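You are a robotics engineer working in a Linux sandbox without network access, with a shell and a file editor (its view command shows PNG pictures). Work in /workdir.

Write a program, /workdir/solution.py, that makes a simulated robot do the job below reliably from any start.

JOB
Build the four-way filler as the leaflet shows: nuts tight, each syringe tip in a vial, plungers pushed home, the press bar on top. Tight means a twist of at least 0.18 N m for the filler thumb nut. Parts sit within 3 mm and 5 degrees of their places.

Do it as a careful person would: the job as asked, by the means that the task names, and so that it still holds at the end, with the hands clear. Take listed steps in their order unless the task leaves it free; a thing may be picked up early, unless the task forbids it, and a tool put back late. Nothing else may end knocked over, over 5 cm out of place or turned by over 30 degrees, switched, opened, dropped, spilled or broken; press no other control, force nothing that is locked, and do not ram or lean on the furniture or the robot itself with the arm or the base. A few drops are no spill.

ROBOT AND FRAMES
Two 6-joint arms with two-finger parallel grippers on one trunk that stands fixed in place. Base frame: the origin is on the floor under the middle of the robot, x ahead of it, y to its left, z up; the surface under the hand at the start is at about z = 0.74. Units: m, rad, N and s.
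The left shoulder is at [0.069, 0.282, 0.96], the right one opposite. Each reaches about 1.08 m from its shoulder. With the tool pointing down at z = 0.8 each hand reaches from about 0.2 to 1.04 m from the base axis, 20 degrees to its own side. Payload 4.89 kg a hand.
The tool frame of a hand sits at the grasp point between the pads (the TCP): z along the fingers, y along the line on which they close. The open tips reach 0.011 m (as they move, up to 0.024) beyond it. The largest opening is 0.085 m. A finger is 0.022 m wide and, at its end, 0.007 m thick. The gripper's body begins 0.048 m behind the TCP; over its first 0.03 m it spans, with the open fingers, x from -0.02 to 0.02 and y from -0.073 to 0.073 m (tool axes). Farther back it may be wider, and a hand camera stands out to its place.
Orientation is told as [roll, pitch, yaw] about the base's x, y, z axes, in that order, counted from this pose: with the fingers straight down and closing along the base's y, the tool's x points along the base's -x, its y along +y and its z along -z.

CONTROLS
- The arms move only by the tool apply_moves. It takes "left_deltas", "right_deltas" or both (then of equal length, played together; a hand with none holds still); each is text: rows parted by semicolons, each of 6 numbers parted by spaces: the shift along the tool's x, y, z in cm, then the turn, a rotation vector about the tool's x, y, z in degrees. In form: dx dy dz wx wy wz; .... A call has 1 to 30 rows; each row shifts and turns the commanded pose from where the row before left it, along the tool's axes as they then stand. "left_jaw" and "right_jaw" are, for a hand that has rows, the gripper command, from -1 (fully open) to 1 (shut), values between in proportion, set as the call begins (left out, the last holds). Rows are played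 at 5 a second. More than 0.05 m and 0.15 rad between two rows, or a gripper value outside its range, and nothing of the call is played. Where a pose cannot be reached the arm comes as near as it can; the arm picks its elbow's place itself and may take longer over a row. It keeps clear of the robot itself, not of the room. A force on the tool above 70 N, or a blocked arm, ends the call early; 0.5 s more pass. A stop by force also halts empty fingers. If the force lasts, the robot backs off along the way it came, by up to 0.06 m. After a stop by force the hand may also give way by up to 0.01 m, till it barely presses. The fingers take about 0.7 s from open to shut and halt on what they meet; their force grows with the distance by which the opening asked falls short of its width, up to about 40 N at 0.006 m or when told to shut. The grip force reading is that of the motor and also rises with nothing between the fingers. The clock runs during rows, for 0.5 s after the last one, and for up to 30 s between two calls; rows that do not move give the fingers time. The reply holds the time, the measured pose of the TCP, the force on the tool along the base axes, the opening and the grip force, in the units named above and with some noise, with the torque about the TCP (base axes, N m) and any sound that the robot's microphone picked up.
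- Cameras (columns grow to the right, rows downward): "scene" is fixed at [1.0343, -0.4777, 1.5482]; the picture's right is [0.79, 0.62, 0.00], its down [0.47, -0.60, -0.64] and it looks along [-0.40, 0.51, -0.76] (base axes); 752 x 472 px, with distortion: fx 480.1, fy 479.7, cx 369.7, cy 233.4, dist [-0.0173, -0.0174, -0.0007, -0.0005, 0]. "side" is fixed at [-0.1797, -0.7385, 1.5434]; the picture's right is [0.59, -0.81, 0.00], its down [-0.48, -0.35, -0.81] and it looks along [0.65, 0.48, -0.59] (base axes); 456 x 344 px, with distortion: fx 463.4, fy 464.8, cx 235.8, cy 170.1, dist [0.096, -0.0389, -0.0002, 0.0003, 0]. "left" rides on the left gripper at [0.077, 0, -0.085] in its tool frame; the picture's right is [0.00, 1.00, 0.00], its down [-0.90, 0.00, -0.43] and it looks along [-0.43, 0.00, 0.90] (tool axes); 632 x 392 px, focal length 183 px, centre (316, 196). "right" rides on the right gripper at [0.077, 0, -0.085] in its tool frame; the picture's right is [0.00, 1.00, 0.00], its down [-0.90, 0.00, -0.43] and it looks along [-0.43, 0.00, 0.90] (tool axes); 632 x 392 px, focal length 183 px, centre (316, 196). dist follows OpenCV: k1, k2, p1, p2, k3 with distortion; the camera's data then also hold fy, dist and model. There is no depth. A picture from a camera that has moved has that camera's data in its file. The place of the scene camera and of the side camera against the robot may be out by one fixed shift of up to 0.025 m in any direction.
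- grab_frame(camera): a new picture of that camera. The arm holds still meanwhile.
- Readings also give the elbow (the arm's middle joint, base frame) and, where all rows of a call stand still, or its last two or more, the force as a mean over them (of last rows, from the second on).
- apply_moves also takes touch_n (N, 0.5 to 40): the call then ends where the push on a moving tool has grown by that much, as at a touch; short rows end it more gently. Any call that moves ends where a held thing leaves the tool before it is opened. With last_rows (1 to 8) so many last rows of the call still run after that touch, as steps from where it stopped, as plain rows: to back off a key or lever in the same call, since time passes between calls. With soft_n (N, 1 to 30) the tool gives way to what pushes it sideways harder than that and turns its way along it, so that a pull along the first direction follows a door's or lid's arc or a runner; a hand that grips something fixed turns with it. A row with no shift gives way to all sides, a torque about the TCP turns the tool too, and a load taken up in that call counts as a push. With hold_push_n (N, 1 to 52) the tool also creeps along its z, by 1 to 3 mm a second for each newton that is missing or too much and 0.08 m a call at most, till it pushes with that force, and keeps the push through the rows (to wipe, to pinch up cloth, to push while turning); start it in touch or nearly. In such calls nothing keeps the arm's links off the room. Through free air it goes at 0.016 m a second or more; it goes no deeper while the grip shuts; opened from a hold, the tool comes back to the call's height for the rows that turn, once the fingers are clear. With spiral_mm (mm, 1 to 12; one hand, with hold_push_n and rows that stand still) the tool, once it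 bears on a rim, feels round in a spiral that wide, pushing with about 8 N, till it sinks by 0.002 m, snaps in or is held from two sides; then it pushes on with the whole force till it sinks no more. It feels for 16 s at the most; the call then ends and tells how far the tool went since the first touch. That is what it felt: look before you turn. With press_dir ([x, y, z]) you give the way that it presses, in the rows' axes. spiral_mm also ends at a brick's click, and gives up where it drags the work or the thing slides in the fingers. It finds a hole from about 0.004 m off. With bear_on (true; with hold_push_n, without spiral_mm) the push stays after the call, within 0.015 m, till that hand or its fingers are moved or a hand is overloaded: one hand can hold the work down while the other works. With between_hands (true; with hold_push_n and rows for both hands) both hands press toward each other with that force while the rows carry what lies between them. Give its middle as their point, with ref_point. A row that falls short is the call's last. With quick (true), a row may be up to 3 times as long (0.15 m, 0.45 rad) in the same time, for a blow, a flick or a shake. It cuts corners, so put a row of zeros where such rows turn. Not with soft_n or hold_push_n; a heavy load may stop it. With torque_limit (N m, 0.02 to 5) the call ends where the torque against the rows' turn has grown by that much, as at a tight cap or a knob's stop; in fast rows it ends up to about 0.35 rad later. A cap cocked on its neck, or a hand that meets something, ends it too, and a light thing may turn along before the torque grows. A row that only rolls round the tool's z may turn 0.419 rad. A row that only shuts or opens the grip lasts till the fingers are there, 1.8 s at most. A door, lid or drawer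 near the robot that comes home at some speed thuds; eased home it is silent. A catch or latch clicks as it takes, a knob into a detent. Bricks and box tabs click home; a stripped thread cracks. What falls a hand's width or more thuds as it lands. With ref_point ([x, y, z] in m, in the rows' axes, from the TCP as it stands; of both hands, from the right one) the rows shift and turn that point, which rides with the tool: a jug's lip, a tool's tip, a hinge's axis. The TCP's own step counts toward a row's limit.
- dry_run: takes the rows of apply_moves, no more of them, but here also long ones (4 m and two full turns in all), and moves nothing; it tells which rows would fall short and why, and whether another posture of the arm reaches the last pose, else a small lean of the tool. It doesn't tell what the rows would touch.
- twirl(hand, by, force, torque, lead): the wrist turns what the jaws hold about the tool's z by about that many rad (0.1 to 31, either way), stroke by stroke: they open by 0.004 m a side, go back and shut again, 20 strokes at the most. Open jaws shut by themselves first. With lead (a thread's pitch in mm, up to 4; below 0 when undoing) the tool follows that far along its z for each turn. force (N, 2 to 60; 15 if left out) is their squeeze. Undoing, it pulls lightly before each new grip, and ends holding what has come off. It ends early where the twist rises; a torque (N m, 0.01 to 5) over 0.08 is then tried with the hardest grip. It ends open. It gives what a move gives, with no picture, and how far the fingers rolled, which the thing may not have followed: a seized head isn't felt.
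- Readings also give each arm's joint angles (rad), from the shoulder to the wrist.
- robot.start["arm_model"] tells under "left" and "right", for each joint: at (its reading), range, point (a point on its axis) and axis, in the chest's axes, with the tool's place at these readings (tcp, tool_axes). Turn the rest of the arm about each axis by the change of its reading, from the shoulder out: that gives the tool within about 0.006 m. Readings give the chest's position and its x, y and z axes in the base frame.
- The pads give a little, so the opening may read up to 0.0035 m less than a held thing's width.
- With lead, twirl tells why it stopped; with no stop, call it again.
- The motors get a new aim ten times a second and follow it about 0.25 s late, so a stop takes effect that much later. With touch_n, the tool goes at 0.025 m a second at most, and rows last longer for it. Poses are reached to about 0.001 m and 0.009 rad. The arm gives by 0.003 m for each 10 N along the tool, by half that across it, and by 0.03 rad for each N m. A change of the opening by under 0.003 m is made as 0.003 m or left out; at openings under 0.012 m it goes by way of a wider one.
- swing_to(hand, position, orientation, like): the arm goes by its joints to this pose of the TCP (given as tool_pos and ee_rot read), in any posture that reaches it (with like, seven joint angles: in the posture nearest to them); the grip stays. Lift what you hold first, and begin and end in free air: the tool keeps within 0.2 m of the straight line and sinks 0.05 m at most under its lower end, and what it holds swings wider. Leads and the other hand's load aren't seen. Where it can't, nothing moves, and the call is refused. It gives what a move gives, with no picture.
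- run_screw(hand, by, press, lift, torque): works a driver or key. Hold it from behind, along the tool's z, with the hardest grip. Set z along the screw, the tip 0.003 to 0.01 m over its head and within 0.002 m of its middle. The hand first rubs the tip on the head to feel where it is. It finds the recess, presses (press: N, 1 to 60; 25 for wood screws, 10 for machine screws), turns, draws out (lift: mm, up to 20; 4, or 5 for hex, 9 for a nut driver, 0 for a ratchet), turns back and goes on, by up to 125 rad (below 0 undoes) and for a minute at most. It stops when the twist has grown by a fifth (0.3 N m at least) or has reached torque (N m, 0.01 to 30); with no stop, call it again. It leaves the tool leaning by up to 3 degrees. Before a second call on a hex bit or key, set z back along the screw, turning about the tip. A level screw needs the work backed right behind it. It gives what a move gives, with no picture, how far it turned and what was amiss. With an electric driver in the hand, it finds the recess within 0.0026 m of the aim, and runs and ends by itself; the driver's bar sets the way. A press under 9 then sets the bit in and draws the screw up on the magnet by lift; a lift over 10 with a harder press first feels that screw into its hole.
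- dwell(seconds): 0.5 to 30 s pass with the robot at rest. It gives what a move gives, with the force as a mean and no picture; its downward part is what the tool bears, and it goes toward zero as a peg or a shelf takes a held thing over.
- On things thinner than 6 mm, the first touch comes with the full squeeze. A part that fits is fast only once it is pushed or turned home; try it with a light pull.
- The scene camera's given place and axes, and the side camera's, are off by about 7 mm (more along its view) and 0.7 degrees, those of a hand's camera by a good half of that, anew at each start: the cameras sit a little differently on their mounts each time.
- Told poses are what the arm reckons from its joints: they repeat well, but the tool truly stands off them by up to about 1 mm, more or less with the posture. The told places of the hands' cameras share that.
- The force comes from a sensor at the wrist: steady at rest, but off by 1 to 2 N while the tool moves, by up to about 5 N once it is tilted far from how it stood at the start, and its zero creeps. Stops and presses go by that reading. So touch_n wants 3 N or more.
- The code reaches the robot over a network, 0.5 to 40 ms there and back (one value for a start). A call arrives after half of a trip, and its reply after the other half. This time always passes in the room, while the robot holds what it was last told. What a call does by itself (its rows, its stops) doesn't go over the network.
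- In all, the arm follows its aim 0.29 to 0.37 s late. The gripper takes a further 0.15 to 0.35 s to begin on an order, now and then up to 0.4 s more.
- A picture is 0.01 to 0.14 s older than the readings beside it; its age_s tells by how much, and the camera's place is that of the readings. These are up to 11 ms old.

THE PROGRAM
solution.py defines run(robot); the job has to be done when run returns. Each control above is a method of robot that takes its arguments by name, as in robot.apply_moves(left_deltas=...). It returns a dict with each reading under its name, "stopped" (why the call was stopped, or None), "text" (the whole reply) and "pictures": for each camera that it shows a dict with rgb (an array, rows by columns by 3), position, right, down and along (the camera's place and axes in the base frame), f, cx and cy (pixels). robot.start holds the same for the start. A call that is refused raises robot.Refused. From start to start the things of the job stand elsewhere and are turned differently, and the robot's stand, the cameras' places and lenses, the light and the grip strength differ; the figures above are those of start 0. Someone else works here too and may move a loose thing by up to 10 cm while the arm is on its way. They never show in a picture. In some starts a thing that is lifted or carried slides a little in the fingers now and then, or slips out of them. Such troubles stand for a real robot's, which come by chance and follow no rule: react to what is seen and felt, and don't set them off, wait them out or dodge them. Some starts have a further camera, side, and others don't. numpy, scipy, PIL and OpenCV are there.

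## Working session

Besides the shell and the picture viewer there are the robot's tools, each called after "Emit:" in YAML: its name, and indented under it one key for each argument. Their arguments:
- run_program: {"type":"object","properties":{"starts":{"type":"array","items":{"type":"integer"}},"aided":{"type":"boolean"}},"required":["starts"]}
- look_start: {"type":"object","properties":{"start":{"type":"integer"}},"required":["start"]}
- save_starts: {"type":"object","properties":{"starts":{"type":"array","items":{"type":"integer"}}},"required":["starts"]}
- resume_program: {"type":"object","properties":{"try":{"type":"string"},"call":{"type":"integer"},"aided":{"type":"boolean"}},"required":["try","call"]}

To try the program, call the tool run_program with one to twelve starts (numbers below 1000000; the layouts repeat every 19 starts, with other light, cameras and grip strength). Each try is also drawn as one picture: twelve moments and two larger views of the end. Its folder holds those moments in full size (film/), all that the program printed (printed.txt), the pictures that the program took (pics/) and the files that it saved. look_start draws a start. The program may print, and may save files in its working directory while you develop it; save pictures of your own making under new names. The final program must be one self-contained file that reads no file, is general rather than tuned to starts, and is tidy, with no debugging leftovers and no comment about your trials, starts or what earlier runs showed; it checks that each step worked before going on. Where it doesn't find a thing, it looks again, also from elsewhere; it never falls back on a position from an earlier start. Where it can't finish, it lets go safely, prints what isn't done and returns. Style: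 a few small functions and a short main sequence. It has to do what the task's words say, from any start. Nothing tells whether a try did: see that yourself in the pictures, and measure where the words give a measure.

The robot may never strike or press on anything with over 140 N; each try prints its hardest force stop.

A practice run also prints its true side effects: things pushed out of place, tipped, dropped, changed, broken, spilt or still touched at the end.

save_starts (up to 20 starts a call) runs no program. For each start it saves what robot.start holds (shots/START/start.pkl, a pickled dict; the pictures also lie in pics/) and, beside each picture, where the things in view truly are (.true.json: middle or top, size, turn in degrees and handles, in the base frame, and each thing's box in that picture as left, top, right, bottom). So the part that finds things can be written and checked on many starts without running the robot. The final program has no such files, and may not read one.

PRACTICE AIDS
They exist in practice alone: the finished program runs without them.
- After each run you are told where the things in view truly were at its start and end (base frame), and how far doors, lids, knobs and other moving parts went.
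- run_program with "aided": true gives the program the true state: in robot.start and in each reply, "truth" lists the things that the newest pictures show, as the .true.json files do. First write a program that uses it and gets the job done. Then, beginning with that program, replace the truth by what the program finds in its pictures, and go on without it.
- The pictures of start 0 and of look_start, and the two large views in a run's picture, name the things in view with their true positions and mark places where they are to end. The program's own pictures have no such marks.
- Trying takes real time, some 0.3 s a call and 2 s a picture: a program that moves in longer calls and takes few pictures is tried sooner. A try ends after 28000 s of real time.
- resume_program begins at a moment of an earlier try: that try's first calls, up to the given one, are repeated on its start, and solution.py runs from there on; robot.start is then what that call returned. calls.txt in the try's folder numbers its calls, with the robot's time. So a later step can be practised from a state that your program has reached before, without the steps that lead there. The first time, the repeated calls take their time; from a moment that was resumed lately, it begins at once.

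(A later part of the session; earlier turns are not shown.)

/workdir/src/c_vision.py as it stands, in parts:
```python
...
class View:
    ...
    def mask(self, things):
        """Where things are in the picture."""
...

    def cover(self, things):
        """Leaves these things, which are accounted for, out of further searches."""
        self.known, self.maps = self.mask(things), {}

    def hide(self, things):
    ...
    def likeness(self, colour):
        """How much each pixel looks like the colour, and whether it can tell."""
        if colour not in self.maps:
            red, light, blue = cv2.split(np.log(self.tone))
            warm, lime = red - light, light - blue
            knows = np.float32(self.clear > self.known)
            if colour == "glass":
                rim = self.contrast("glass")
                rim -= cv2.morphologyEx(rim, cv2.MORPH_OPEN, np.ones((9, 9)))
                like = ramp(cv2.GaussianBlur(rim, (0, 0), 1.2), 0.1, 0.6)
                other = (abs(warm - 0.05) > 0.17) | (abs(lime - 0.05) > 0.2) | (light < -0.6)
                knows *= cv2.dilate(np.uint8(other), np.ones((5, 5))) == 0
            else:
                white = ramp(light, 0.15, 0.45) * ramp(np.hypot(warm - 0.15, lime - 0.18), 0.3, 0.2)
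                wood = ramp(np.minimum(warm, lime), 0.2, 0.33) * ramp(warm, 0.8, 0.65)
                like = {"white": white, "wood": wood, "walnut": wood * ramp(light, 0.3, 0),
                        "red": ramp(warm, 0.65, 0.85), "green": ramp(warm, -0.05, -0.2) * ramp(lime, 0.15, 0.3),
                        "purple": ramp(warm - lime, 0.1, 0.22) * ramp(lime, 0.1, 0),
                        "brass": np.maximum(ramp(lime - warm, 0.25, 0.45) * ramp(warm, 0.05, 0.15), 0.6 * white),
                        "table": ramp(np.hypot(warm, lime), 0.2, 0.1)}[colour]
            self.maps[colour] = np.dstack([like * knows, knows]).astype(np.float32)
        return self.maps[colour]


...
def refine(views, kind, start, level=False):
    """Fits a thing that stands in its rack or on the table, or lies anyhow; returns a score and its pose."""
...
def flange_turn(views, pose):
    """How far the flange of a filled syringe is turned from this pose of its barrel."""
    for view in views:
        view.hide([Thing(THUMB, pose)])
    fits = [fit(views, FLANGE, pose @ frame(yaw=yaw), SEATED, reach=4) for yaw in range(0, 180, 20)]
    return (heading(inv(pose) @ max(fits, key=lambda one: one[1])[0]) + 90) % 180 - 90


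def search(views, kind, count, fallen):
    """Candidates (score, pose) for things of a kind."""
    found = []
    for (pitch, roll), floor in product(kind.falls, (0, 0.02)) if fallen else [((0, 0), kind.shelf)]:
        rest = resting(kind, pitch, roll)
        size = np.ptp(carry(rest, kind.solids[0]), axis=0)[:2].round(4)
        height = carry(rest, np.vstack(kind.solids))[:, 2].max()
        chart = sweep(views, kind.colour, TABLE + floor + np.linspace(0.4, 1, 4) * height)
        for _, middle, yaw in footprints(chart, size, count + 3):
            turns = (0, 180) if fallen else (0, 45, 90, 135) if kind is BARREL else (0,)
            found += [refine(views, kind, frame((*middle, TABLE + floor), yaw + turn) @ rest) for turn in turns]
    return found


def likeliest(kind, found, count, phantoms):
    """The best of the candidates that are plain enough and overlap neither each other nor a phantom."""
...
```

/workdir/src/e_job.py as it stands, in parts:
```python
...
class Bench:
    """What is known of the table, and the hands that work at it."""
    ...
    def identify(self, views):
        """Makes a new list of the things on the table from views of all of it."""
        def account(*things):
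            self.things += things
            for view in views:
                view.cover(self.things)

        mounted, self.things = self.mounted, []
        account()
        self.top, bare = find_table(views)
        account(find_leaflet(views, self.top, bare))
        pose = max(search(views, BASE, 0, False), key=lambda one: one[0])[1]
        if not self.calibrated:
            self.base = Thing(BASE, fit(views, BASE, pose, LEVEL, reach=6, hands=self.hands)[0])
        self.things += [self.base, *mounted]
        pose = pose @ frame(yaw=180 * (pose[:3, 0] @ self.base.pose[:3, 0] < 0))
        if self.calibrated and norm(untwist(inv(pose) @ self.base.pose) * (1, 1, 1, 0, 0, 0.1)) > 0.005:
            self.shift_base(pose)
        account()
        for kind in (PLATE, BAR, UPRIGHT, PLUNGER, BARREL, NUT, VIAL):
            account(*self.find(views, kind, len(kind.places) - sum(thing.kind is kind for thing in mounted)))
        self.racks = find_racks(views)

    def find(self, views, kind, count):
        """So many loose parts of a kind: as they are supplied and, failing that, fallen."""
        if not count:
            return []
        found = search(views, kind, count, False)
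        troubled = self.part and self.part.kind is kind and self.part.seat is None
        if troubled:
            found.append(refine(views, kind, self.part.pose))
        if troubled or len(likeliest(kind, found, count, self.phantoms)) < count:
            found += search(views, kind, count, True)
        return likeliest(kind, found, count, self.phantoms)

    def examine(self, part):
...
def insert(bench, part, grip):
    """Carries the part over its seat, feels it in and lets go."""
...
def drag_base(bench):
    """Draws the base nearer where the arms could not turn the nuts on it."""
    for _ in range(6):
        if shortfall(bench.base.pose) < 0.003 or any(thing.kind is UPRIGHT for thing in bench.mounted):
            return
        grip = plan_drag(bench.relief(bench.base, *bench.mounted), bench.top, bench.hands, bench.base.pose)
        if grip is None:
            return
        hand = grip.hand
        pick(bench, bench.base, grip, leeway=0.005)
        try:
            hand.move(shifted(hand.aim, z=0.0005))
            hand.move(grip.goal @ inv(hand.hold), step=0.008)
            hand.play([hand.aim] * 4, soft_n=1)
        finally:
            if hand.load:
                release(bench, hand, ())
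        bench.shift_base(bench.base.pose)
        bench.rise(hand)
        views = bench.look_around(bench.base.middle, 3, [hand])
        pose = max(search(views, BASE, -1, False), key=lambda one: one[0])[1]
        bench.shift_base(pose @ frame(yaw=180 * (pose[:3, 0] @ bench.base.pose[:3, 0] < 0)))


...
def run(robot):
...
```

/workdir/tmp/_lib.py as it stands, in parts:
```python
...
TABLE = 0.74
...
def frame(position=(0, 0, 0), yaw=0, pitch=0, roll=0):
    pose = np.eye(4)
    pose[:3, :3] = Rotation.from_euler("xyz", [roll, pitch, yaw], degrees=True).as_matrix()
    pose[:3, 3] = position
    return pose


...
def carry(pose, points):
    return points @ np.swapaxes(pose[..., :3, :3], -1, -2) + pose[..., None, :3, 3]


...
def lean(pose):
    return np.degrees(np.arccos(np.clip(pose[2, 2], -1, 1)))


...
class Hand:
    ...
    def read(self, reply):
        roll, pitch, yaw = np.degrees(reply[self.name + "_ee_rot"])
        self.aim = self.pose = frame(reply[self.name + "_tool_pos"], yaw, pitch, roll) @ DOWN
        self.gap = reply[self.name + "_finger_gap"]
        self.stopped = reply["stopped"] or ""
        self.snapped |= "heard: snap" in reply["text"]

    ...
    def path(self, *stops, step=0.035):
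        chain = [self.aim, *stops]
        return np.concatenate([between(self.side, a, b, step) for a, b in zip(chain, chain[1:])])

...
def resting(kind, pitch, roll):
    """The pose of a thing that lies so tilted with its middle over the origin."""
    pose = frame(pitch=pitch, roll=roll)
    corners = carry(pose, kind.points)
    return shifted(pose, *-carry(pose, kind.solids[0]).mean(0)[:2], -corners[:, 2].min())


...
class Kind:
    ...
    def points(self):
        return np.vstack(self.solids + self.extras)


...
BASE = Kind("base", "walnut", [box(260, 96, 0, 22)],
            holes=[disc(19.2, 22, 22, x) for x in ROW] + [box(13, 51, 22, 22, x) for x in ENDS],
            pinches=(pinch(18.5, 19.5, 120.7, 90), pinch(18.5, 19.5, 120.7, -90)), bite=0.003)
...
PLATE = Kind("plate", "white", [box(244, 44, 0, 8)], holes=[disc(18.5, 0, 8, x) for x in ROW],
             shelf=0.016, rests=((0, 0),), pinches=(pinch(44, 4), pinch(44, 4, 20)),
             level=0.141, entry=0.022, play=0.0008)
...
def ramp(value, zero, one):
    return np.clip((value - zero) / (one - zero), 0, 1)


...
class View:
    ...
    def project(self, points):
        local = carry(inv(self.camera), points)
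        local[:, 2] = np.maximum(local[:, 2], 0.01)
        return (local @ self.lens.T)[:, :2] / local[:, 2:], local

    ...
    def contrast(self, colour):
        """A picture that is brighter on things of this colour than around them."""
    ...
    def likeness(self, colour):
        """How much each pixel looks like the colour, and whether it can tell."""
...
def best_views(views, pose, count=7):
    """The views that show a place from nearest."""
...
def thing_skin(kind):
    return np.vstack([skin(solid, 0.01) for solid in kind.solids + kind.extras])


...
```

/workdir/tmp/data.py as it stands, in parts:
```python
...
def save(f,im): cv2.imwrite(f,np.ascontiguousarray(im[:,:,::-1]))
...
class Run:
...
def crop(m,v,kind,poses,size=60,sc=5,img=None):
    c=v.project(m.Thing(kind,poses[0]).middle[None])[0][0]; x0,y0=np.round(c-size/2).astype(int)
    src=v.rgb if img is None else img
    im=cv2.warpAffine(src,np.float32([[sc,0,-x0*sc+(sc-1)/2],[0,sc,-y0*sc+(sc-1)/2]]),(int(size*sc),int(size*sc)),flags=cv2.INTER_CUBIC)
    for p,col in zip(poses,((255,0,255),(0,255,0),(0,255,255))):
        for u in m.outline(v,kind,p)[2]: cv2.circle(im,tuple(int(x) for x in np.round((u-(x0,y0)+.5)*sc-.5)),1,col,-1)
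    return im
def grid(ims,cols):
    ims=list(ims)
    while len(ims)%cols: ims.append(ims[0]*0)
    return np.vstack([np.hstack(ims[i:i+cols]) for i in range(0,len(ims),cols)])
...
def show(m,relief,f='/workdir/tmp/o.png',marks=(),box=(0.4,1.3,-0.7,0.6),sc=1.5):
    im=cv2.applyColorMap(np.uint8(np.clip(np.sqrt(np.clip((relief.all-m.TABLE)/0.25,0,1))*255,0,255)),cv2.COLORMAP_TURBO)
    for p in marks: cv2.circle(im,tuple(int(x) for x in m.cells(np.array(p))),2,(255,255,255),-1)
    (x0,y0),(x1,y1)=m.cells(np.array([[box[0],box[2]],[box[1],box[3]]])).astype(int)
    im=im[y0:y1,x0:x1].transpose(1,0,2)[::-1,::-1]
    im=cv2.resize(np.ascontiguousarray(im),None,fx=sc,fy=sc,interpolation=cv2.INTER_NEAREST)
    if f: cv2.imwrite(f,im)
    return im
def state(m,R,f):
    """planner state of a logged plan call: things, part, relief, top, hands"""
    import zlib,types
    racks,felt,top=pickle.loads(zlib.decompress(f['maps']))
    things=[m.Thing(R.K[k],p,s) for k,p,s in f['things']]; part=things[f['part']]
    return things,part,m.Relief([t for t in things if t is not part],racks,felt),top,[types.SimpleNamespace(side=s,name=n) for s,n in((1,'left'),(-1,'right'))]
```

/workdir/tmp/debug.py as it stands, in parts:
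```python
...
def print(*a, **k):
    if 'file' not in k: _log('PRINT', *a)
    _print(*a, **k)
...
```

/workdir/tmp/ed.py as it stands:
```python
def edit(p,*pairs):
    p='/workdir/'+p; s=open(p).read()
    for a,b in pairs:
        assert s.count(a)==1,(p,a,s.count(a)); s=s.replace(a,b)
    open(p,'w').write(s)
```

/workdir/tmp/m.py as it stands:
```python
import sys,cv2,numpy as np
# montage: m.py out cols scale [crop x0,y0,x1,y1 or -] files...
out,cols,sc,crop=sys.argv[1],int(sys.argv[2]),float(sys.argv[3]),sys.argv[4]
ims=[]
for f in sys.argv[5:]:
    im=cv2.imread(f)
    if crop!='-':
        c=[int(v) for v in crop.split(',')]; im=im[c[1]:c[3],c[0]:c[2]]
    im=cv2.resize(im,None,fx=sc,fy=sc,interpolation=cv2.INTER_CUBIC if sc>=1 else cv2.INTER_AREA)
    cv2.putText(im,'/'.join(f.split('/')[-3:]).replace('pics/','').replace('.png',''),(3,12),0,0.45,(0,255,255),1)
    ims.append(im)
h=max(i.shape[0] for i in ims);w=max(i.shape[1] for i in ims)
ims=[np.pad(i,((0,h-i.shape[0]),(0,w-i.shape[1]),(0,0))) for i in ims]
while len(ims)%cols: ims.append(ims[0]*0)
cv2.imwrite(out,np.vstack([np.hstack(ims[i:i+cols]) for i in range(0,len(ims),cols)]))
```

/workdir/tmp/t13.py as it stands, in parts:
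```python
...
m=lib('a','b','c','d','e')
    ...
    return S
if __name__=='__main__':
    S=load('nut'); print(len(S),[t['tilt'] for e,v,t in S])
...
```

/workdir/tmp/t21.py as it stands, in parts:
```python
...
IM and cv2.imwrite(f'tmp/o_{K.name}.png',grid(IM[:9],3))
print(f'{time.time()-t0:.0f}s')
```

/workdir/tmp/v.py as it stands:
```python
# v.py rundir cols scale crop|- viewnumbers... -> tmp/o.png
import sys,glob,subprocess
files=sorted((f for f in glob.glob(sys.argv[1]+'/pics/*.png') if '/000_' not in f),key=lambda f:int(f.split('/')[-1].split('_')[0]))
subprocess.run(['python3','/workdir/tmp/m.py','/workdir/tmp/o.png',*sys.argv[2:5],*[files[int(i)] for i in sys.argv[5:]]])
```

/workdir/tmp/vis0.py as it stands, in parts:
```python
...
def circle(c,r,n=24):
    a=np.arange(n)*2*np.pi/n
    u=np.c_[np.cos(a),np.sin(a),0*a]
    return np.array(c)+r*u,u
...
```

View /workdir/tmp/o.png

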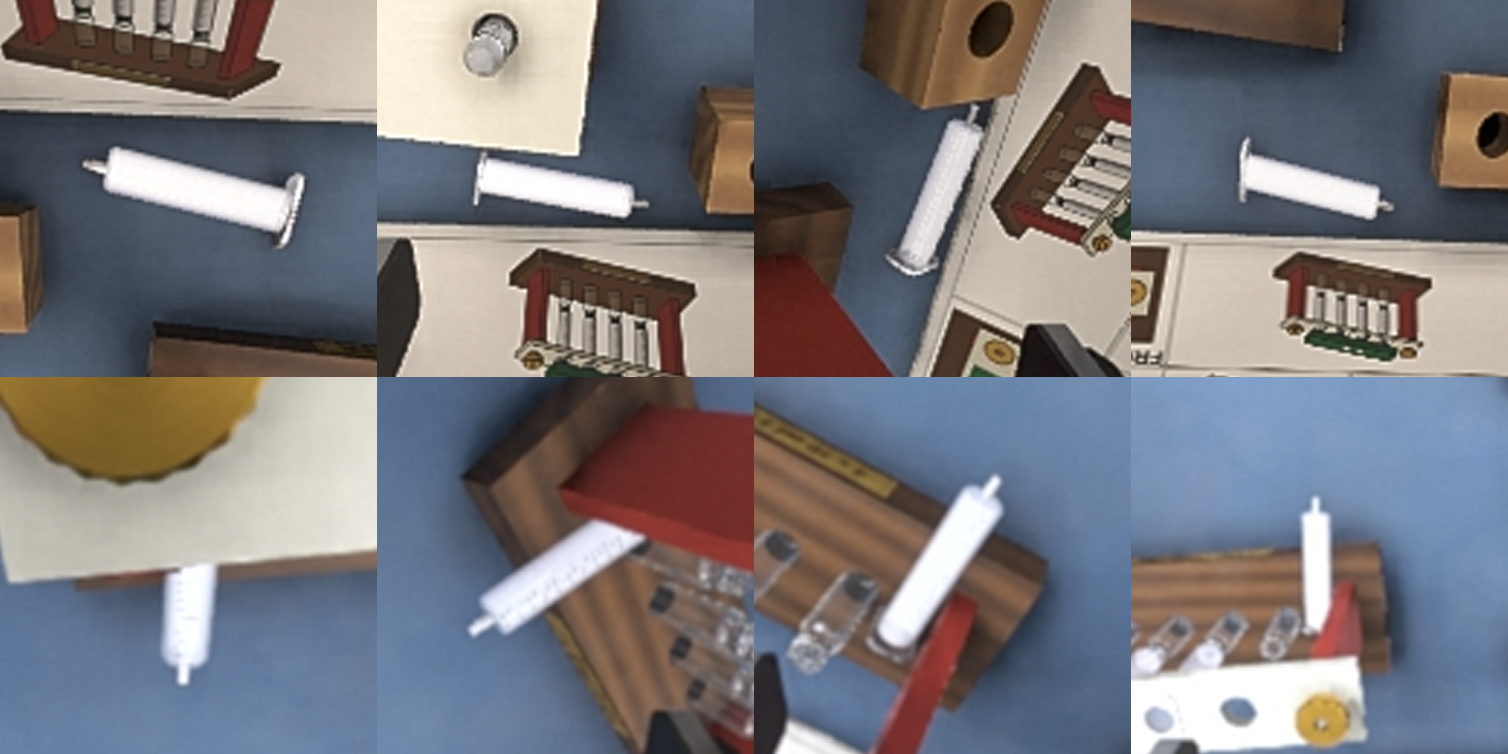

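```bash
cd /workdir && for a in 2:barrel 6:barrel 0:plunger; do echo "== $a"; grep -A400 -m1 "DROP ${a#*:}" runs/031_start${a%:*}/log.txt | grep "DROP\|PRINT\|plan \|fit pick\|found ${a#*:}\|\*\|pick gap" | head -19 | cut -c1-190; done; grep -A400 -m1 "DROP upright" runs/031_start1/log.txt | grep "plan \|found upr" | head -4
```

```text
== 2:barrel
1444  3318 DROP barrel 6 18 [797.9  66.4 923. ]
1444  3318 PRINT Setback: the barrel was dropped by the harness
1491  3408   found barrel 1.63[854.1,47.6,749.4]L88 1.49[827.5,189.,793.,]L0 1.46[830.2,284.5,793.,]L0 1.46[828.9,236.6,793.,]L0 
1497  3446   found barrel 1.71[853.8,48.2,749.7]L88 err[-0.3  0.1  0.6] tilt 88.0/88 yaw 84.5
1497  3446 plan None
1497  3446 plan left w29 tilt 0/0 seated True short 8 from[827.5 189.  746. ] lean 0 to[ 727.2 -118.9  805. ]
1501  3469   fit pick barrel v390 sup 0.92 pl 0.67 moved[-0.4 -0.6  0. ] err[-0.9 -0.6  0. ] tilt 0.0/0 yaw 0.6
1504  3474 pick gap 28.8 off[-0.5  0.  -0. ]
1519  3512   found barrel 1.74[854.,,48.,749.1]L88 err[-0.2 -0.1 -0.1] tilt 88.0/88 yaw 84.5
1519  3512 plan None
1519  3512 plan left w29 tilt 0/0 seated True short 8 from[828.9 236.6 746. ] lean 0 to[731.2 -78.9 805. ]
1521  3526   fit pick barrel v396 sup 0.84 pl 0.65 moved[ 0.   0.8 -0. ] err[-0.1  0.4  0. ] tilt 0.0/0 yaw 0.0
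1524  3531 pick gap 28.8 off[ 0.4  0.  -0. ]
1538  3566   found barrel 1.74[853.8,47.8,749.3]L88 err[-0.3 -0.3  0.2] tilt 88.0/88 yaw 84.6
1538  3566 plan None
1538  3566 plan left w29 tilt 0/0 seated True short 8 from[830.2 284.5 746. ] lean 0 to[735.3 -39.  805. ]
1540  3579   fit pick barrel v402 sup 0.94 pl 0.72 moved[ 0.2  0.2 -0. ] err[ 0.4 -0.3  0. ] tilt 0.0/0 yaw 0.8
1543  3584 pick gap 28.8 off[-0.2  0.   0.2]
1544  3588   * apply_moves stopped in row 16 (left hand): the held thing left the tool; the commanded pose is now the measured one [700.6  59.9 996.4] heard: thud
== 6:barrel
 933  2461 DROP barrel 21 35 [776.4 107.2 841.4]
 933  2461 PRINT Setback: the barrel was dropped by the harness
 982  2556   found barrel 1.68[700.7,123.2,749.8]L88 1.41[900.6,341.,793.,]L0 0.61[1132.3,175.7,753.5]L89 
 991  2596   found barrel 1.53[700.6,123.2,749.6]L88 
 991  2596 plan left w29 tilt 43/45 seated True short 10 from[747.6 123.4 748. ] lean 88 to[821.4  35.1 805. ]
 994  2607   fit pick barrel v365 sup 0.97 pl 0.44 moved[-0.3 -0.1  0. ] 
 996  2610 PRINT Setback: the fingers met something over the barrel
1044  2704   found barrel 1.59[700.6,123.3,749.7]L88 1.47[900.5,341.,793.,]L0 0.71[1147.9,-232.3,747.9]L88 
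1053  2746   found barrel 1.54[700.8,123.4,749.4]L88 
1053  2746 plan left w17 tilt 2/2 seated False short 0 from[747.7 123.6 747.7] lean 88 to[689.   16.  748.3]
1055  2759   fit pick barrel v390 sup 0.98 pl 0.72 moved[-0.1 -0.1  0. ] 
1057  2762 PRINT Setback: the fingers met something over the barrel
1105  2856   found barrel 1.56[700.6,123.3,749.7]L88 1.47[900.5,340.8,793.,]L0 0.65[1148.8,-231.4,746.6]L88 
1114  2900   found barrel 1.54[700.5,123.2,749.4]L88 
1114  2900 plan left w17 tilt 13/13 seated False short 0 from[747.5 123.4 747.8] lean 88 to[689.   16.  748.3]
1116  2912   fit pick barrel v415 sup 1.00 pl 0.80 moved[0.4 0.1 0. ] 
1118  2918 PRINT Setback: the fingers met something over the barrel
1167  3012   found barrel 1.58[700.6,123.3,749.5]L88 1.44[900.5,340.9,793.,]L0 0.73[1147.,-231.9,748.7]L88 
1176  3056   found barrel 1.53[700.6,123.3,749.5]L88 
== 0:plunger
1490  3656 DROP plunger 6 33 [658.  222.8 835.9]
1490  3656 PRINT Setback: the plunger was dropped by the harness
1538  3748   found plunger 1.28[660.,317.,789.5]L0 0.79[657.5,233.9,789.5]L0 
1538  3748 plan left w18 tilt 0/0 seated True short 5 from[657.5 233.9 746. ] lean 0 to[732.  -13.9 815.5]
1542  3774   fit pick plunger v341 sup 0.05 pl 0.00 moved[-5.5 -3.6 -0. ] err[ -8.9 -86.7  -0.3] tilt 0.0/0
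1542  3774 PRINT Setback: the plunger is not where it was
1589  3862   found plunger 1.22[724.9,203.5,749.4]L87 1.18[660.2,315.7,789.5]L0 
1598  3899   found plunger 0.96[721.1,204.2,749.4]L90 err[  58.9 -112.4  -41.7] tilt 90.5/0
1598  3899 plan right w18 tilt 61/30 seated True short 0 from[763.2 193.3 749.7] lean 90 to[732.  -13.9 815.5]
1603  3923   fit pick plunger v366 sup 0.54 pl 0.69 moved[-2.8  2.6  0. ] err[  56.1 -109.8  -41.7] tilt 90.5/0
1605  3927 PRINT Setback: the fingers met something over the plunger
1655  4029   found plunger 1.14[660.1,315.5,789.5]L0 1.02[727.4,203.9,749.9]L87 
1664  4065   found plunger 0.86[720.9,204.2,749.,]L87 err[  58.7 -112.5  -41.9] tilt 87.0/0
1664  4065 plan left w10 tilt 3/3 seated False short 0 from[763.  193.4 746.8] lean 87 to[630.7  35.3 745. ]
1666  4079   fit pick plunger v391 sup 0.54 pl 0.66 moved[0.8 2.  0. ] err[  59.5 -110.5  -41.9] tilt 87.0/0
1670  4086 PRINT Setback: the fingers did not close on the plunger
1718  4179   found plunger 1.14[660.9,317.3,789.5]L0 1.00[721.,204.2,750.2]L87 
1727  4216   found plunger 0.87[721.3,204.,749.1]L91 err[  59.1 -112.7  -41.9] tilt 91.4/0
1727  4216 plan left w10 tilt 9/3 seated False short 0 from[763.8 194.7 750.2] lean 91 to[630.7  35.3 745. ]
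 289   683   found upright 1.82[742.1,15.9,756.3]L90 0.70[730.1,12.4,783.,]L90 err[-0.1 -0.6 -0.7] tilt 90.1/90 yaw 0.1
 295   729   found upright 1.67[742.4,16.1,756.7]L90 err[ 0.2 -0.4 -0.3] tilt 90.1/90 yaw 0.2
 295   729 plan None
 343   833   found upright 1.72[742.4,16.1,756.8]L90 err[ 0.2 -0.4 -0.3] tilt 90.0/90 yaw 0.1
```

```bash
cd /workdir && sed -n '1,3p' runs/031_start6/calls.txt | cut -c1-250; grep -E "^ *(99[4-7]|105[5-8]|111[6-9])\b" runs/031_start6/calls.txt | cut -c1-260;  python3 tmp/v.py runs/031_start6 2 1.1 - 365 390; cp tmp/o.png tmp/o1.png; python3 tmp/v.py runs/031_start0 2 1.1 - 366 391; python3 -c "
import cv2,numpy as np
cv2.imwrite('tmp/o.png',np.vstack([cv2.imread('tmp/o1.png'),cv2.imread('tmp/o.png')]))"
```

```text
1 5.3 s apply_moves
2 8.8 s apply_moves
3 8.8 s grab_frame
994 2607.2 s grab_frame
995 2608.1 s apply_moves
996 2610.4 s apply_moves
997 2611.3 s apply_moves
1055 2759.1 s grab_frame
1056 2760.0 s apply_moves
1057 2762.2 s apply_moves
1058 2763.0 s apply_moves
1116 2912.2 s grab_frame
1117 2913.1 s apply_moves
1118 2917.8 s apply_moves
1119 2919.1 s apply_moves
```

View /workdir/tmp/o.png

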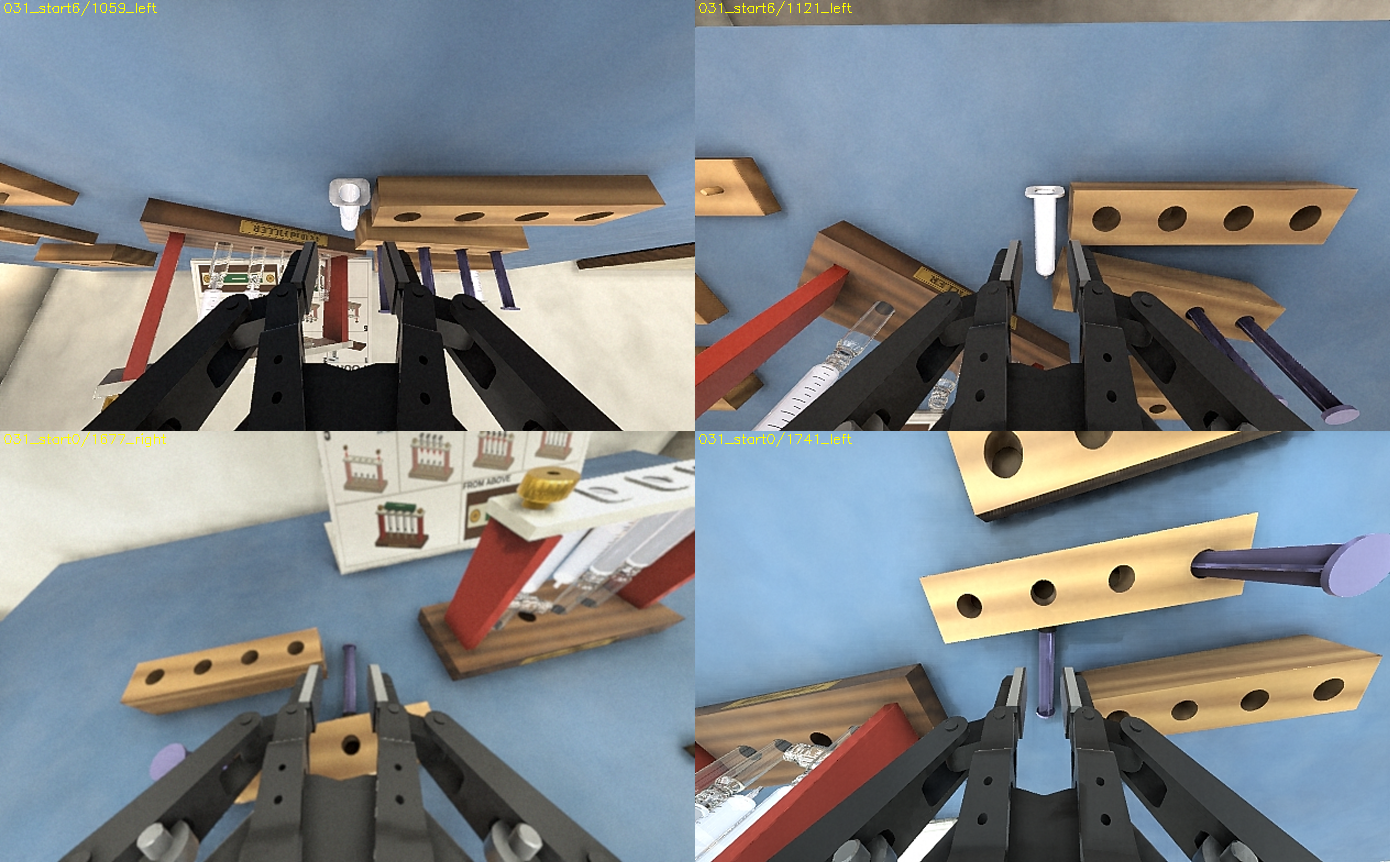

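```bash
cd /workdir && cp -r src tmp/src_031 && cat > /tmp/e5.py <<'P'
import sys; sys.path.insert(0,'/workdir/tmp')
from ed import edit
edit('src/c_vision.py',
('''    def cover(self, things):
        """Leaves these things, which are accounted for, out of further searches."""
        self.known, self.maps = self.mask(things), {}
''','''    def cover(self, things, board=None):
        """Leaves these things, which are accounted for, out of further searches, save the one to be searched on."""
        self.known = self.mask(thing for thing in things if thing is not board)
        self.board, self.maps = self.mask(thing for thing in things if thing is board), {}
'''),
("knows *= cv2.dilate(np.uint8(other), np.ones((5, 5))) == 0","knows *= cv2.dilate(np.uint8(other), np.ones((5, 5))) <= self.board"),
('''def search(views, kind, count, fallen):
    """Candidates (score, pose) for things of a kind."""
    found = []
    for (pitch, roll), floor in product(kind.falls, (0, 0.02)) if fallen else [((0, 0), kind.shelf)]:
        rest = resting(kind, pitch, roll)
''','''def search(views, kind, count, floor=None):
    """Candidates (score, pose) for things of a kind, as they are supplied or else fallen on a floor of this height."""
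    found = []
    for (pitch, roll), floor in [((0, 0), kind.shelf)] if floor is None else product([(0, 0), *kind.falls], [floor]):
        rest = resting(kind, pitch, roll)
'''),
("turns = (0, 180) if fallen else","turns = (0, 180) if pitch or roll else"))
edit('src/e_job.py',
("search(views, BASE, 0, False)","search(views, BASE, 0)"),
("search(views, BASE, -1, False)","search(views, BASE, -1)"),
("found = search(views, kind, count, False)","found = search(views, kind, count)"),
('''            found += search(views, kind, count, True)
        return likeliest(kind, found, count, self.phantoms)
''','''            found += self.fallen(views, kind, count, self.things)
        return likeliest(kind, found, count, self.phantoms)

    def fallen(self, views, kind, count, others):
        """Candidates for parts that have fallen on the table, the base or the plate."""
        found = []
        for board in [thing for thing in self.mounted if thing.kind is PLATE] + [self.base, None]:
            for view in views:
                view.cover(others, board)
            found += search(views, kind, count, carry(board.pose, board.kind.points)[:, 2].max() - TABLE if board else 0)
        return found
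'''),
('''        for view in views:
            view.cover([thing for thing in self.things if thing is not part])
        found = [refine(views, part.kind, part.pose)] + search(views, part.kind, -1, False) + search(views, part.kind, -1, True)
''','''        found = self.fallen(views, part.kind, -1, [thing for thing in self.things if thing is not part])
        found += [refine(views, part.kind, part.pose), *search(views, part.kind, -1)]
'''))
P
python3 /tmp/e5.py; cat > tmp/t26.py <<'P'
# t26.py run... : replay the survey after each drop/slip offline and compare the fallen part with the truth
from t13 import *
import re,time,zlib
def replay(d,only=None):
    R=Run(m,d); L=open(d+'/log.txt').read()
    for call,kind in re.findall(r'(\d+) +\d+ PRINT Setback: the (\w+) (?:was dropped|slipped)',L):
        if only and kind not in only: continue
        call=int(call); idx=[i for i,v in enumerate(R.V) if v['call']>call][:21]
        f=[f for f in R.F if f['who']=='plan' and f['views'][0]<idx[0]][-1]
        things,part,relief,top,H=state(m,R,f); K=part.kind
        b=m.Bench.__new__(m.Bench); b.things=things; b.base=[t for t in things if t.kind is m.BASE][0]; b.calibrated=True; b.phantoms=[]
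        b.racks,b.felt,b.top=pickle.loads(zlib.decompress(f['maps'])); b.hands=H
        for h in H: h.load=None
        ff=[g for g in R.F if g['who']=='find' and g['kind']==kind and g['views'][0]>=idx[0] and g['views'][0]<=idx[-1]]
        before=[t for t in things if t.kind is K and t.seat is None and t is not part]
        if ff: part.pose=ff[0]['start']
        b.part=part; vs=[R.view(i) for i in idx]
        b.things=[t for t in things if t.kind is not K or t.seat is not None]
        for v in vs: v.cover(b.things)
        count=len(K.places)-sum(t.kind is K for t in b.mounted); t0=time.time()
        old=m.likeliest; S={}
        def lk(k,found,c,ph): S['f']=found; return old(k,found,c,ph)
        m.likeliest=lk; got=b.find(vs,K,count); m.likeliest=old
        more=old(K,S['f'],count+1,[]); sc=lambda t:max(s for s,p in S['f'] if p is t.pose)
        T=[t for i in range(idx[0],min(idx[-1]+12,len(R.V))) for t in R.V[i]['truth'] or [] if t['name'].split()[-1]==kind and R.V[i]['call']<call+62]
        out=[]
        for t in more:
            if any(np.linalg.norm(t.middle-o.middle)<.01 for o in before): continue
            c=m.carry(t.pose,((K.points.min(0)+K.points.max(0))/2)[None])[0]
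            n=min(T,key=lambda u:np.linalg.norm(c-u['centre'])) if T else None
            out.append(f"{sc(t):.2f}@{np.round(c*1000).astype(int)}L{m.lean(t.pose):.0f}"+(f" err{np.linalg.norm(c-n['centre'])*1000:.0f} L{n['tilt']}" if n and np.linalg.norm(c-n['centre'])<.06 else ''))
        print(d[5:],call,kind,len(got),'/',count,' | '.join(out),f'{time.time()-t0:.0f}s',flush=True)
        yield b,vs,got,R
if __name__=='__main__':
    for d in sys.argv[2:]:
        for _ in replay('runs/'+d,None if sys.argv[1]=='all' else sys.argv[1].split(',')): pass
P
(python3 tmp/t26.py all 031_start0 031_start1 031_start2 031_start3 > tmp/a1.txt 2>&1 & python3 tmp/t26.py all 031_start4 031_start6 031_start7 031_start8 > tmp/a2.txt 2>&1; wait; cat tmp/a1.txt tmp/a2.txt)
```

```text
031_start0 114 vial 2 / 2 1.16@[745  -7 771]L90 err1 L90 | 0.87@[ 714 -154  762]L90 7s
031_start0 907 upright 2 / 2 1.64@[ 847 -144  747]L90 err2 L90 | 1.05@[ 836 -134  774]L91 err32 L90 13s
031_start0 1036 plate 1 / 1 1.77@[ 634 -274  763]L2 err1 L2 | 0.96@[ 661 -208  765]L0 5s
031_start0 1151 nut 1 / 1 1.04@[563  56 749]L180 err1 L180 31s
031_start0 1301 barrel 2 / 2 1.39@[762 347 789]L0 err1 L1 21s
031_start0 1490 plunger 2 / 2 0.86@[658 234 807]L0 | 0.73@[658 234 785]L0 11s
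031_start0 1866 bar 1 / 1 1.02@[ 475 -271  751]L7 err2 L7 16s
031_start1 108 vial 3 / 3 1.42@[693 -35 750]L90 err1 L90 | 0.78@[821  27 760]L88 7s
031_start1 241 upright 1 / 1 1.84@[739  26 756]L90 err1 L90 | 0.66@[727  23 783]L90 err29 L90 11s
031_start2 73 vial 4 / 4 1.02@[ 759 -123  769]L90 err6 L90 | 0.86@[706  38 761]L90 7s
031_start2 918 upright 2 / 2 1.59@[ 905 -354  747]L90 err22 L90 | 0.79@[ 887 -330  764]L90 err26 L90 12s
031_start2 979 upright 2 / 2 1.67@[ 788 -616  746]L90 err0 L90 | 0.78@[ 763 -622  765]L89 err32 L90 12s
031_start2 1082 plate 1 / 1 1.75@[ 654 -424  760]L0 err1 L0 | 1.25@[ 648 -385  760]L0 err40 L0 6s
031_start2 1191 nut 0 / 1  31s
031_start2 1444 barrel 4 / 4 1.63@[855  51 749]L88 err1 L88 25s
031_start2 1544 barrel 2 / 2 1.69@[674  96 751]L85 err1 L85 20s
031_start3 114 vial 2 / 2 1.24@[677 -68 795]L0 err0 L0 | 0.99@[ 649 -239  763]L90 7s
031_start3 439 upright 2 / 2 1.47@[ 661 -256  818]L0 err1 L0 | 0.62@[ 661 -257  840]L0 err23 L0 12s
031_start3 729 plate 1 / 1 1.82@[ 607 -354  764]L2 err1 L2 | 1.08@[ 604 -373  764]L0 err20 L2 6s
031_start3 840 nut 1 / 1 1.05@[493 -31 748]L0 err1 L0 30s
031_start3 949 barrel 2 / 2 1.58@[548   2 750]L88 err1 L88 21s
031_start3 1133 plunger 2 / 2 1.19@[630 260 791]L0 err47 L0 10s
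031_start3 1269 bar 1 / 1 1.77@[ 447 -432  752]L12 err3 L0 | 1.32@[ 460 -411  753]L12 err25 L0 15s
031_start4 107 vial 2 / 2 0.89@[595 -46 761]L90 | 0.78@[695 -58 761]L90 err39 L0 7s
031_start4 186 upright 2 / 2 1.78@[ 791 -203  746]L90 err22 L90 | 0.85@[ 773 -202  765]L90 err34 L90 13s
031_start4 294 plate 1 / 1 1.81@[ 701 -355  759]L7 err1 L7 | 1.39@[ 695 -394  763]L7 err40 L7 6s
031_start4 379 nut 2 / 2 1.36@[ 567 -141  748]L0 err0 L0 36s
031_start4 531 barrel 1 / 1 1.47@[823 288 789]L0 err1 L2 | 0.62@[1020 -327  750]L85 19s
031_start4 698 plunger 2 / 2 1.28@[721  66 785]L0 | 0.64@[721  65 807]L0 10s
031_start4 829 bar 1 / 1 1.67@[ 568 -343  755]L90 err0 L90 17s
031_start6 142 vial 1 / 1 1.13@[847  85 795]L0 err0 L0 | 0.67@[721 -68 771]L90 6s
031_start6 431 upright 1 / 1 1.70@[919 -83 747]L90 err1 L90 12s
031_start6 537 plate 1 / 1 1.80@[ 776 -230  763]L2 err1 L2 5s
031_start6 652 nut 0 / 1  29s
031_start6 933 barrel 2 / 2 1.68@[705 123 750]L88 | 0.61@[1136  176  753]L89 20s
031_start7 74 vial 4 / 4 1.41@[623  58 750]L90 err2 L90 | 0.87@[748  58 764]L90 8s
031_start7 276 upright 1 / 1 1.42@[ 660 -250  770]L98 err22 L82 11s
031_start7 430 plate 1 / 1 1.77@[ 706 -234  744]L0 err0 L0 6s
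031_start7 541 nut 1 / 1 1.11@[629 -65 749]L47 err1 L42 31s
031_start7 683 barrel 1 / 1 1.24@[716  23 771]L85 err1 L82 18s
031_start8 113 vial 4 / 4 1.01@[624 -15 773]L0 err1 L0 | 0.77@[ 876 -164  760]L90 8s
031_start8 457 upright 2 / 2 1.49@[781  29 818]L0 err1 L0 | 0.75@[781  29 841]L0 err23 L0 12s
031_start8 675 plate 1 / 1 1.71@[789 -78 759]L24 err3 L165 6s
031_start8 863 nut 1 / 1 1.35@[ 646 -185  748]L0 err1 L0 31s
031_start8 983 barrel 1 / 1 1.57@[854 260 750]L88 err1 L88 17s
031_start8 1112 plunger 3 / 3 1.31@[802   3 785]L0 | 0.68@[802   3 807]L0 11s
031_start8 1272 bar 1 / 1 1.07@[ 849 -102  778]L90 err1 L90 | 0.74@[ 830 -116  778]L90 err24 L90 14s
```

```bash
cd /workdir && cat > tmp/t27.py <<'P'
from t13 import *
IM=[]
for d,i,c in (('031_start0',38,(.745,-.008,.771)),('031_start2',29,(.754,-.123,.771)),('031_start3',40,(.677,-.068,.78)),('031_start6',42,(.847,.085,.78))):
    R=Run(m,'runs/'+d); v=m.best_views([R.view(j) for j in range(i+3,i+20)],m.frame(c),1)[0]
    p=v.project(np.array([c]))[0][0]; size=150; sc=2.4; x0,y0=np.round(p-size/2).astype(int)
    W=lambda im:cv2.warpAffine(im,np.float32([[sc,0,-x0*sc],[0,sc,-y0*sc]]),(int(size*sc),int(size*sc)),flags=cv2.INTER_CUBIC)
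    G=lambda a:W(np.uint8(np.clip(a,0,1)*255)[...,None].repeat(3,2))
    th=lambda r:cv2.GaussianBlur(r-cv2.morphologyEx(r,cv2.MORPH_OPEN,np.ones((9,9))),(0,0),1.2)
    red,light,blue=cv2.split(np.log(v.tone))
    wood=v.likeness('wood')[...,0]
    IM+=[W(v.rgb),G(m.ramp(th(v.contrast('glass')),.1,.6)),G(m.ramp(red-blue,1.0,.4)),G(m.ramp(th(v.contrast('glass')),.1,.6)*m.ramp(red-blue,.9,.6))]
save('tmp/o.png',grid(IM,4))
P
python3 tmp/t27.py
```

```text
(no output)
```

View /workdir/tmp/o.png

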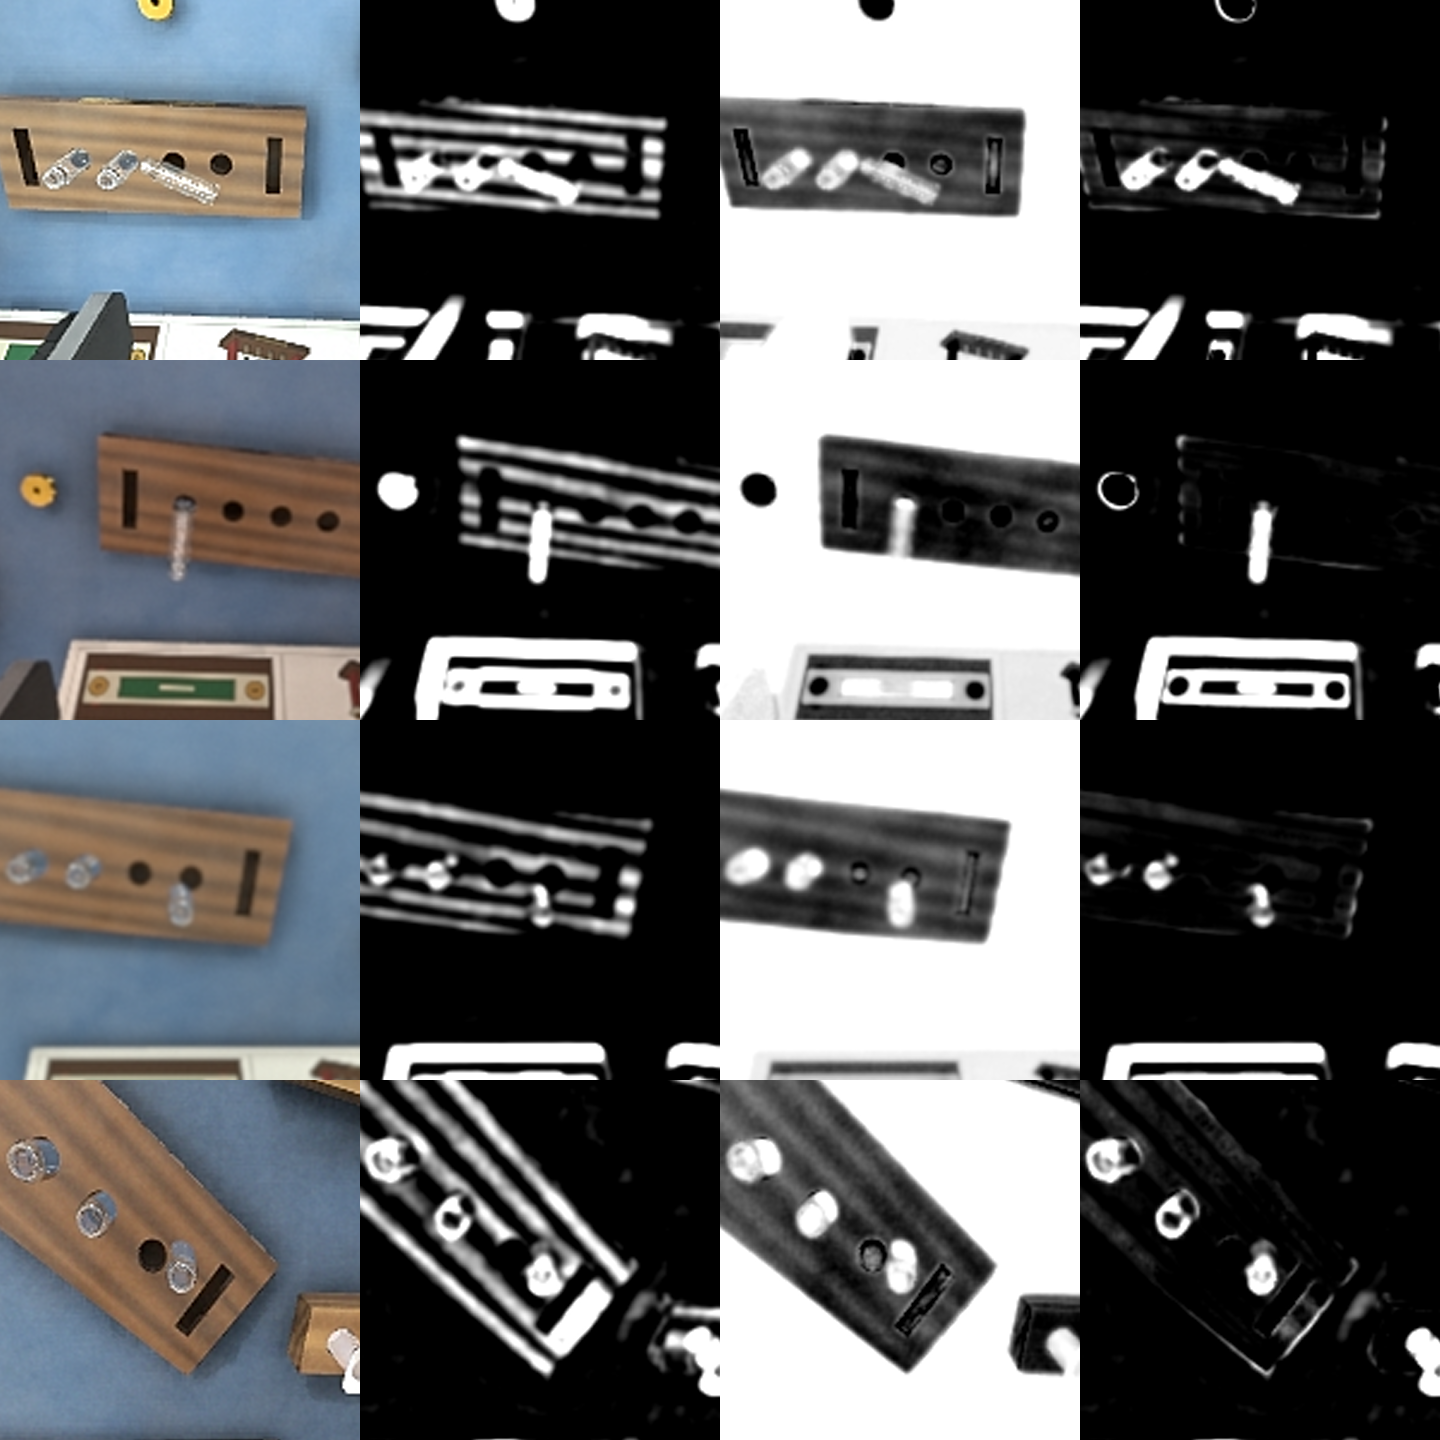

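```bash
cd /workdir && python3 - <<'P'
import sys; sys.path.insert(0,'/workdir/tmp')
from ed import edit
edit('src/c_vision.py',("like = ramp(cv2.GaussianBlur(rim, (0, 0), 1.2), 0.1, 0.6)","like = ramp(cv2.GaussianBlur(rim, (0, 0), 1.2), 0.1, 0.6) * ramp(red - blue, 0.85, 0.55)"))
P
python3 tmp/t26.py vial 031_start0 031_start1 031_start2 031_start3 031_start4 031_start6 031_start7 031_start8 > tmp/a1.txt 2>&1 &
cat > tmp/t28.py <<'P'
from t13 import *
IM=[]
for d,kind in (('031_start1','upright'),('031_start2','barrel'),('031_start6','barrel')):
    R=Run(m,'runs/'+d); f=[f for f in R.F if f['who']=='plan' and f['kind']==kind and m.lean(f['things'][f['part']][1])>10][0]
    things,part,relief,top,H=state(m,R,f); K=part.kind; print(part.pose)
    c=part.middle; im=show(m,relief,None,box=(c[0]-.16,c[0]+.16,c[1]-.16,c[1]+.16),sc=3)[:474,:474].copy()
    for p in m.carry(part.pose,m.thing_skin(K)): cv2.circle(im,(int(240-(p[1]-c[1])*1500),int(240-(p[0]-c[0])*1500)),1,(255,255,255),-1)
    v=m.best_views([R.view(i) for i in range(f['views'][0]-2,f['views'][0]+1)],m.frame(c),1)[0]
    IM.append(np.vstack([im,crop(m,v,K,[part.pose],size=237,sc=2)[:,:,::-1]]))
cv2.imwrite('tmp/o.png',np.hstack(IM))
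P
python3 tmp/t28.py; wait; cat tmp/a1.txt
```

```text
[[-0.424 -0.857 -0.294  0.762]
 [-0.131 -0.263  0.956 -0.048]
 [-0.896  0.444 -0.001  0.757]
 [ 0.     0.     0.     1.   ]]
[[-0.008  0.976 -0.216  0.864]
 [-0.034 -0.216 -0.976  0.094]
 [-0.999 -0.     0.035  0.748]
 [ 0.     0.     0.     1.   ]]
[[-0.035  0.004 -0.999  0.748]
 [-0.    -1.    -0.004  0.123]
 [-0.999  0.     0.035  0.748]
 [ 0.     0.     0.     1.   ]]
031_start0 114 vial 2 / 2 1.24@[745  -7 771]L90 err1 L90 | 0.72@[912 291 795]L0 err22 L0 6s
031_start1 108 vial 3 / 3 1.42@[693 -35 750]L90 err1 L90 7s
031_start2 73 vial 4 / 4 1.10@[ 759 -123  769]L90 err6 L90 | 0.80@[734 302 746]L90 err29 L0 7s
031_start3 114 vial 2 / 2 1.29@[677 -68 795]L0 err0 L0 6s
031_start4 107 vial 1 / 2  6s
031_start6 142 vial 1 / 1 1.29@[847  85 795]L0 err0 L0 6s
031_start7 74 vial 4 / 4 1.41@[623  58 750]L90 err2 L90 | 0.62@[774 137 795]L0 err22 L0 7s
031_start8 113 vial 4 / 4 1.01@[624 -15 773]L0 err1 L0 7s
```

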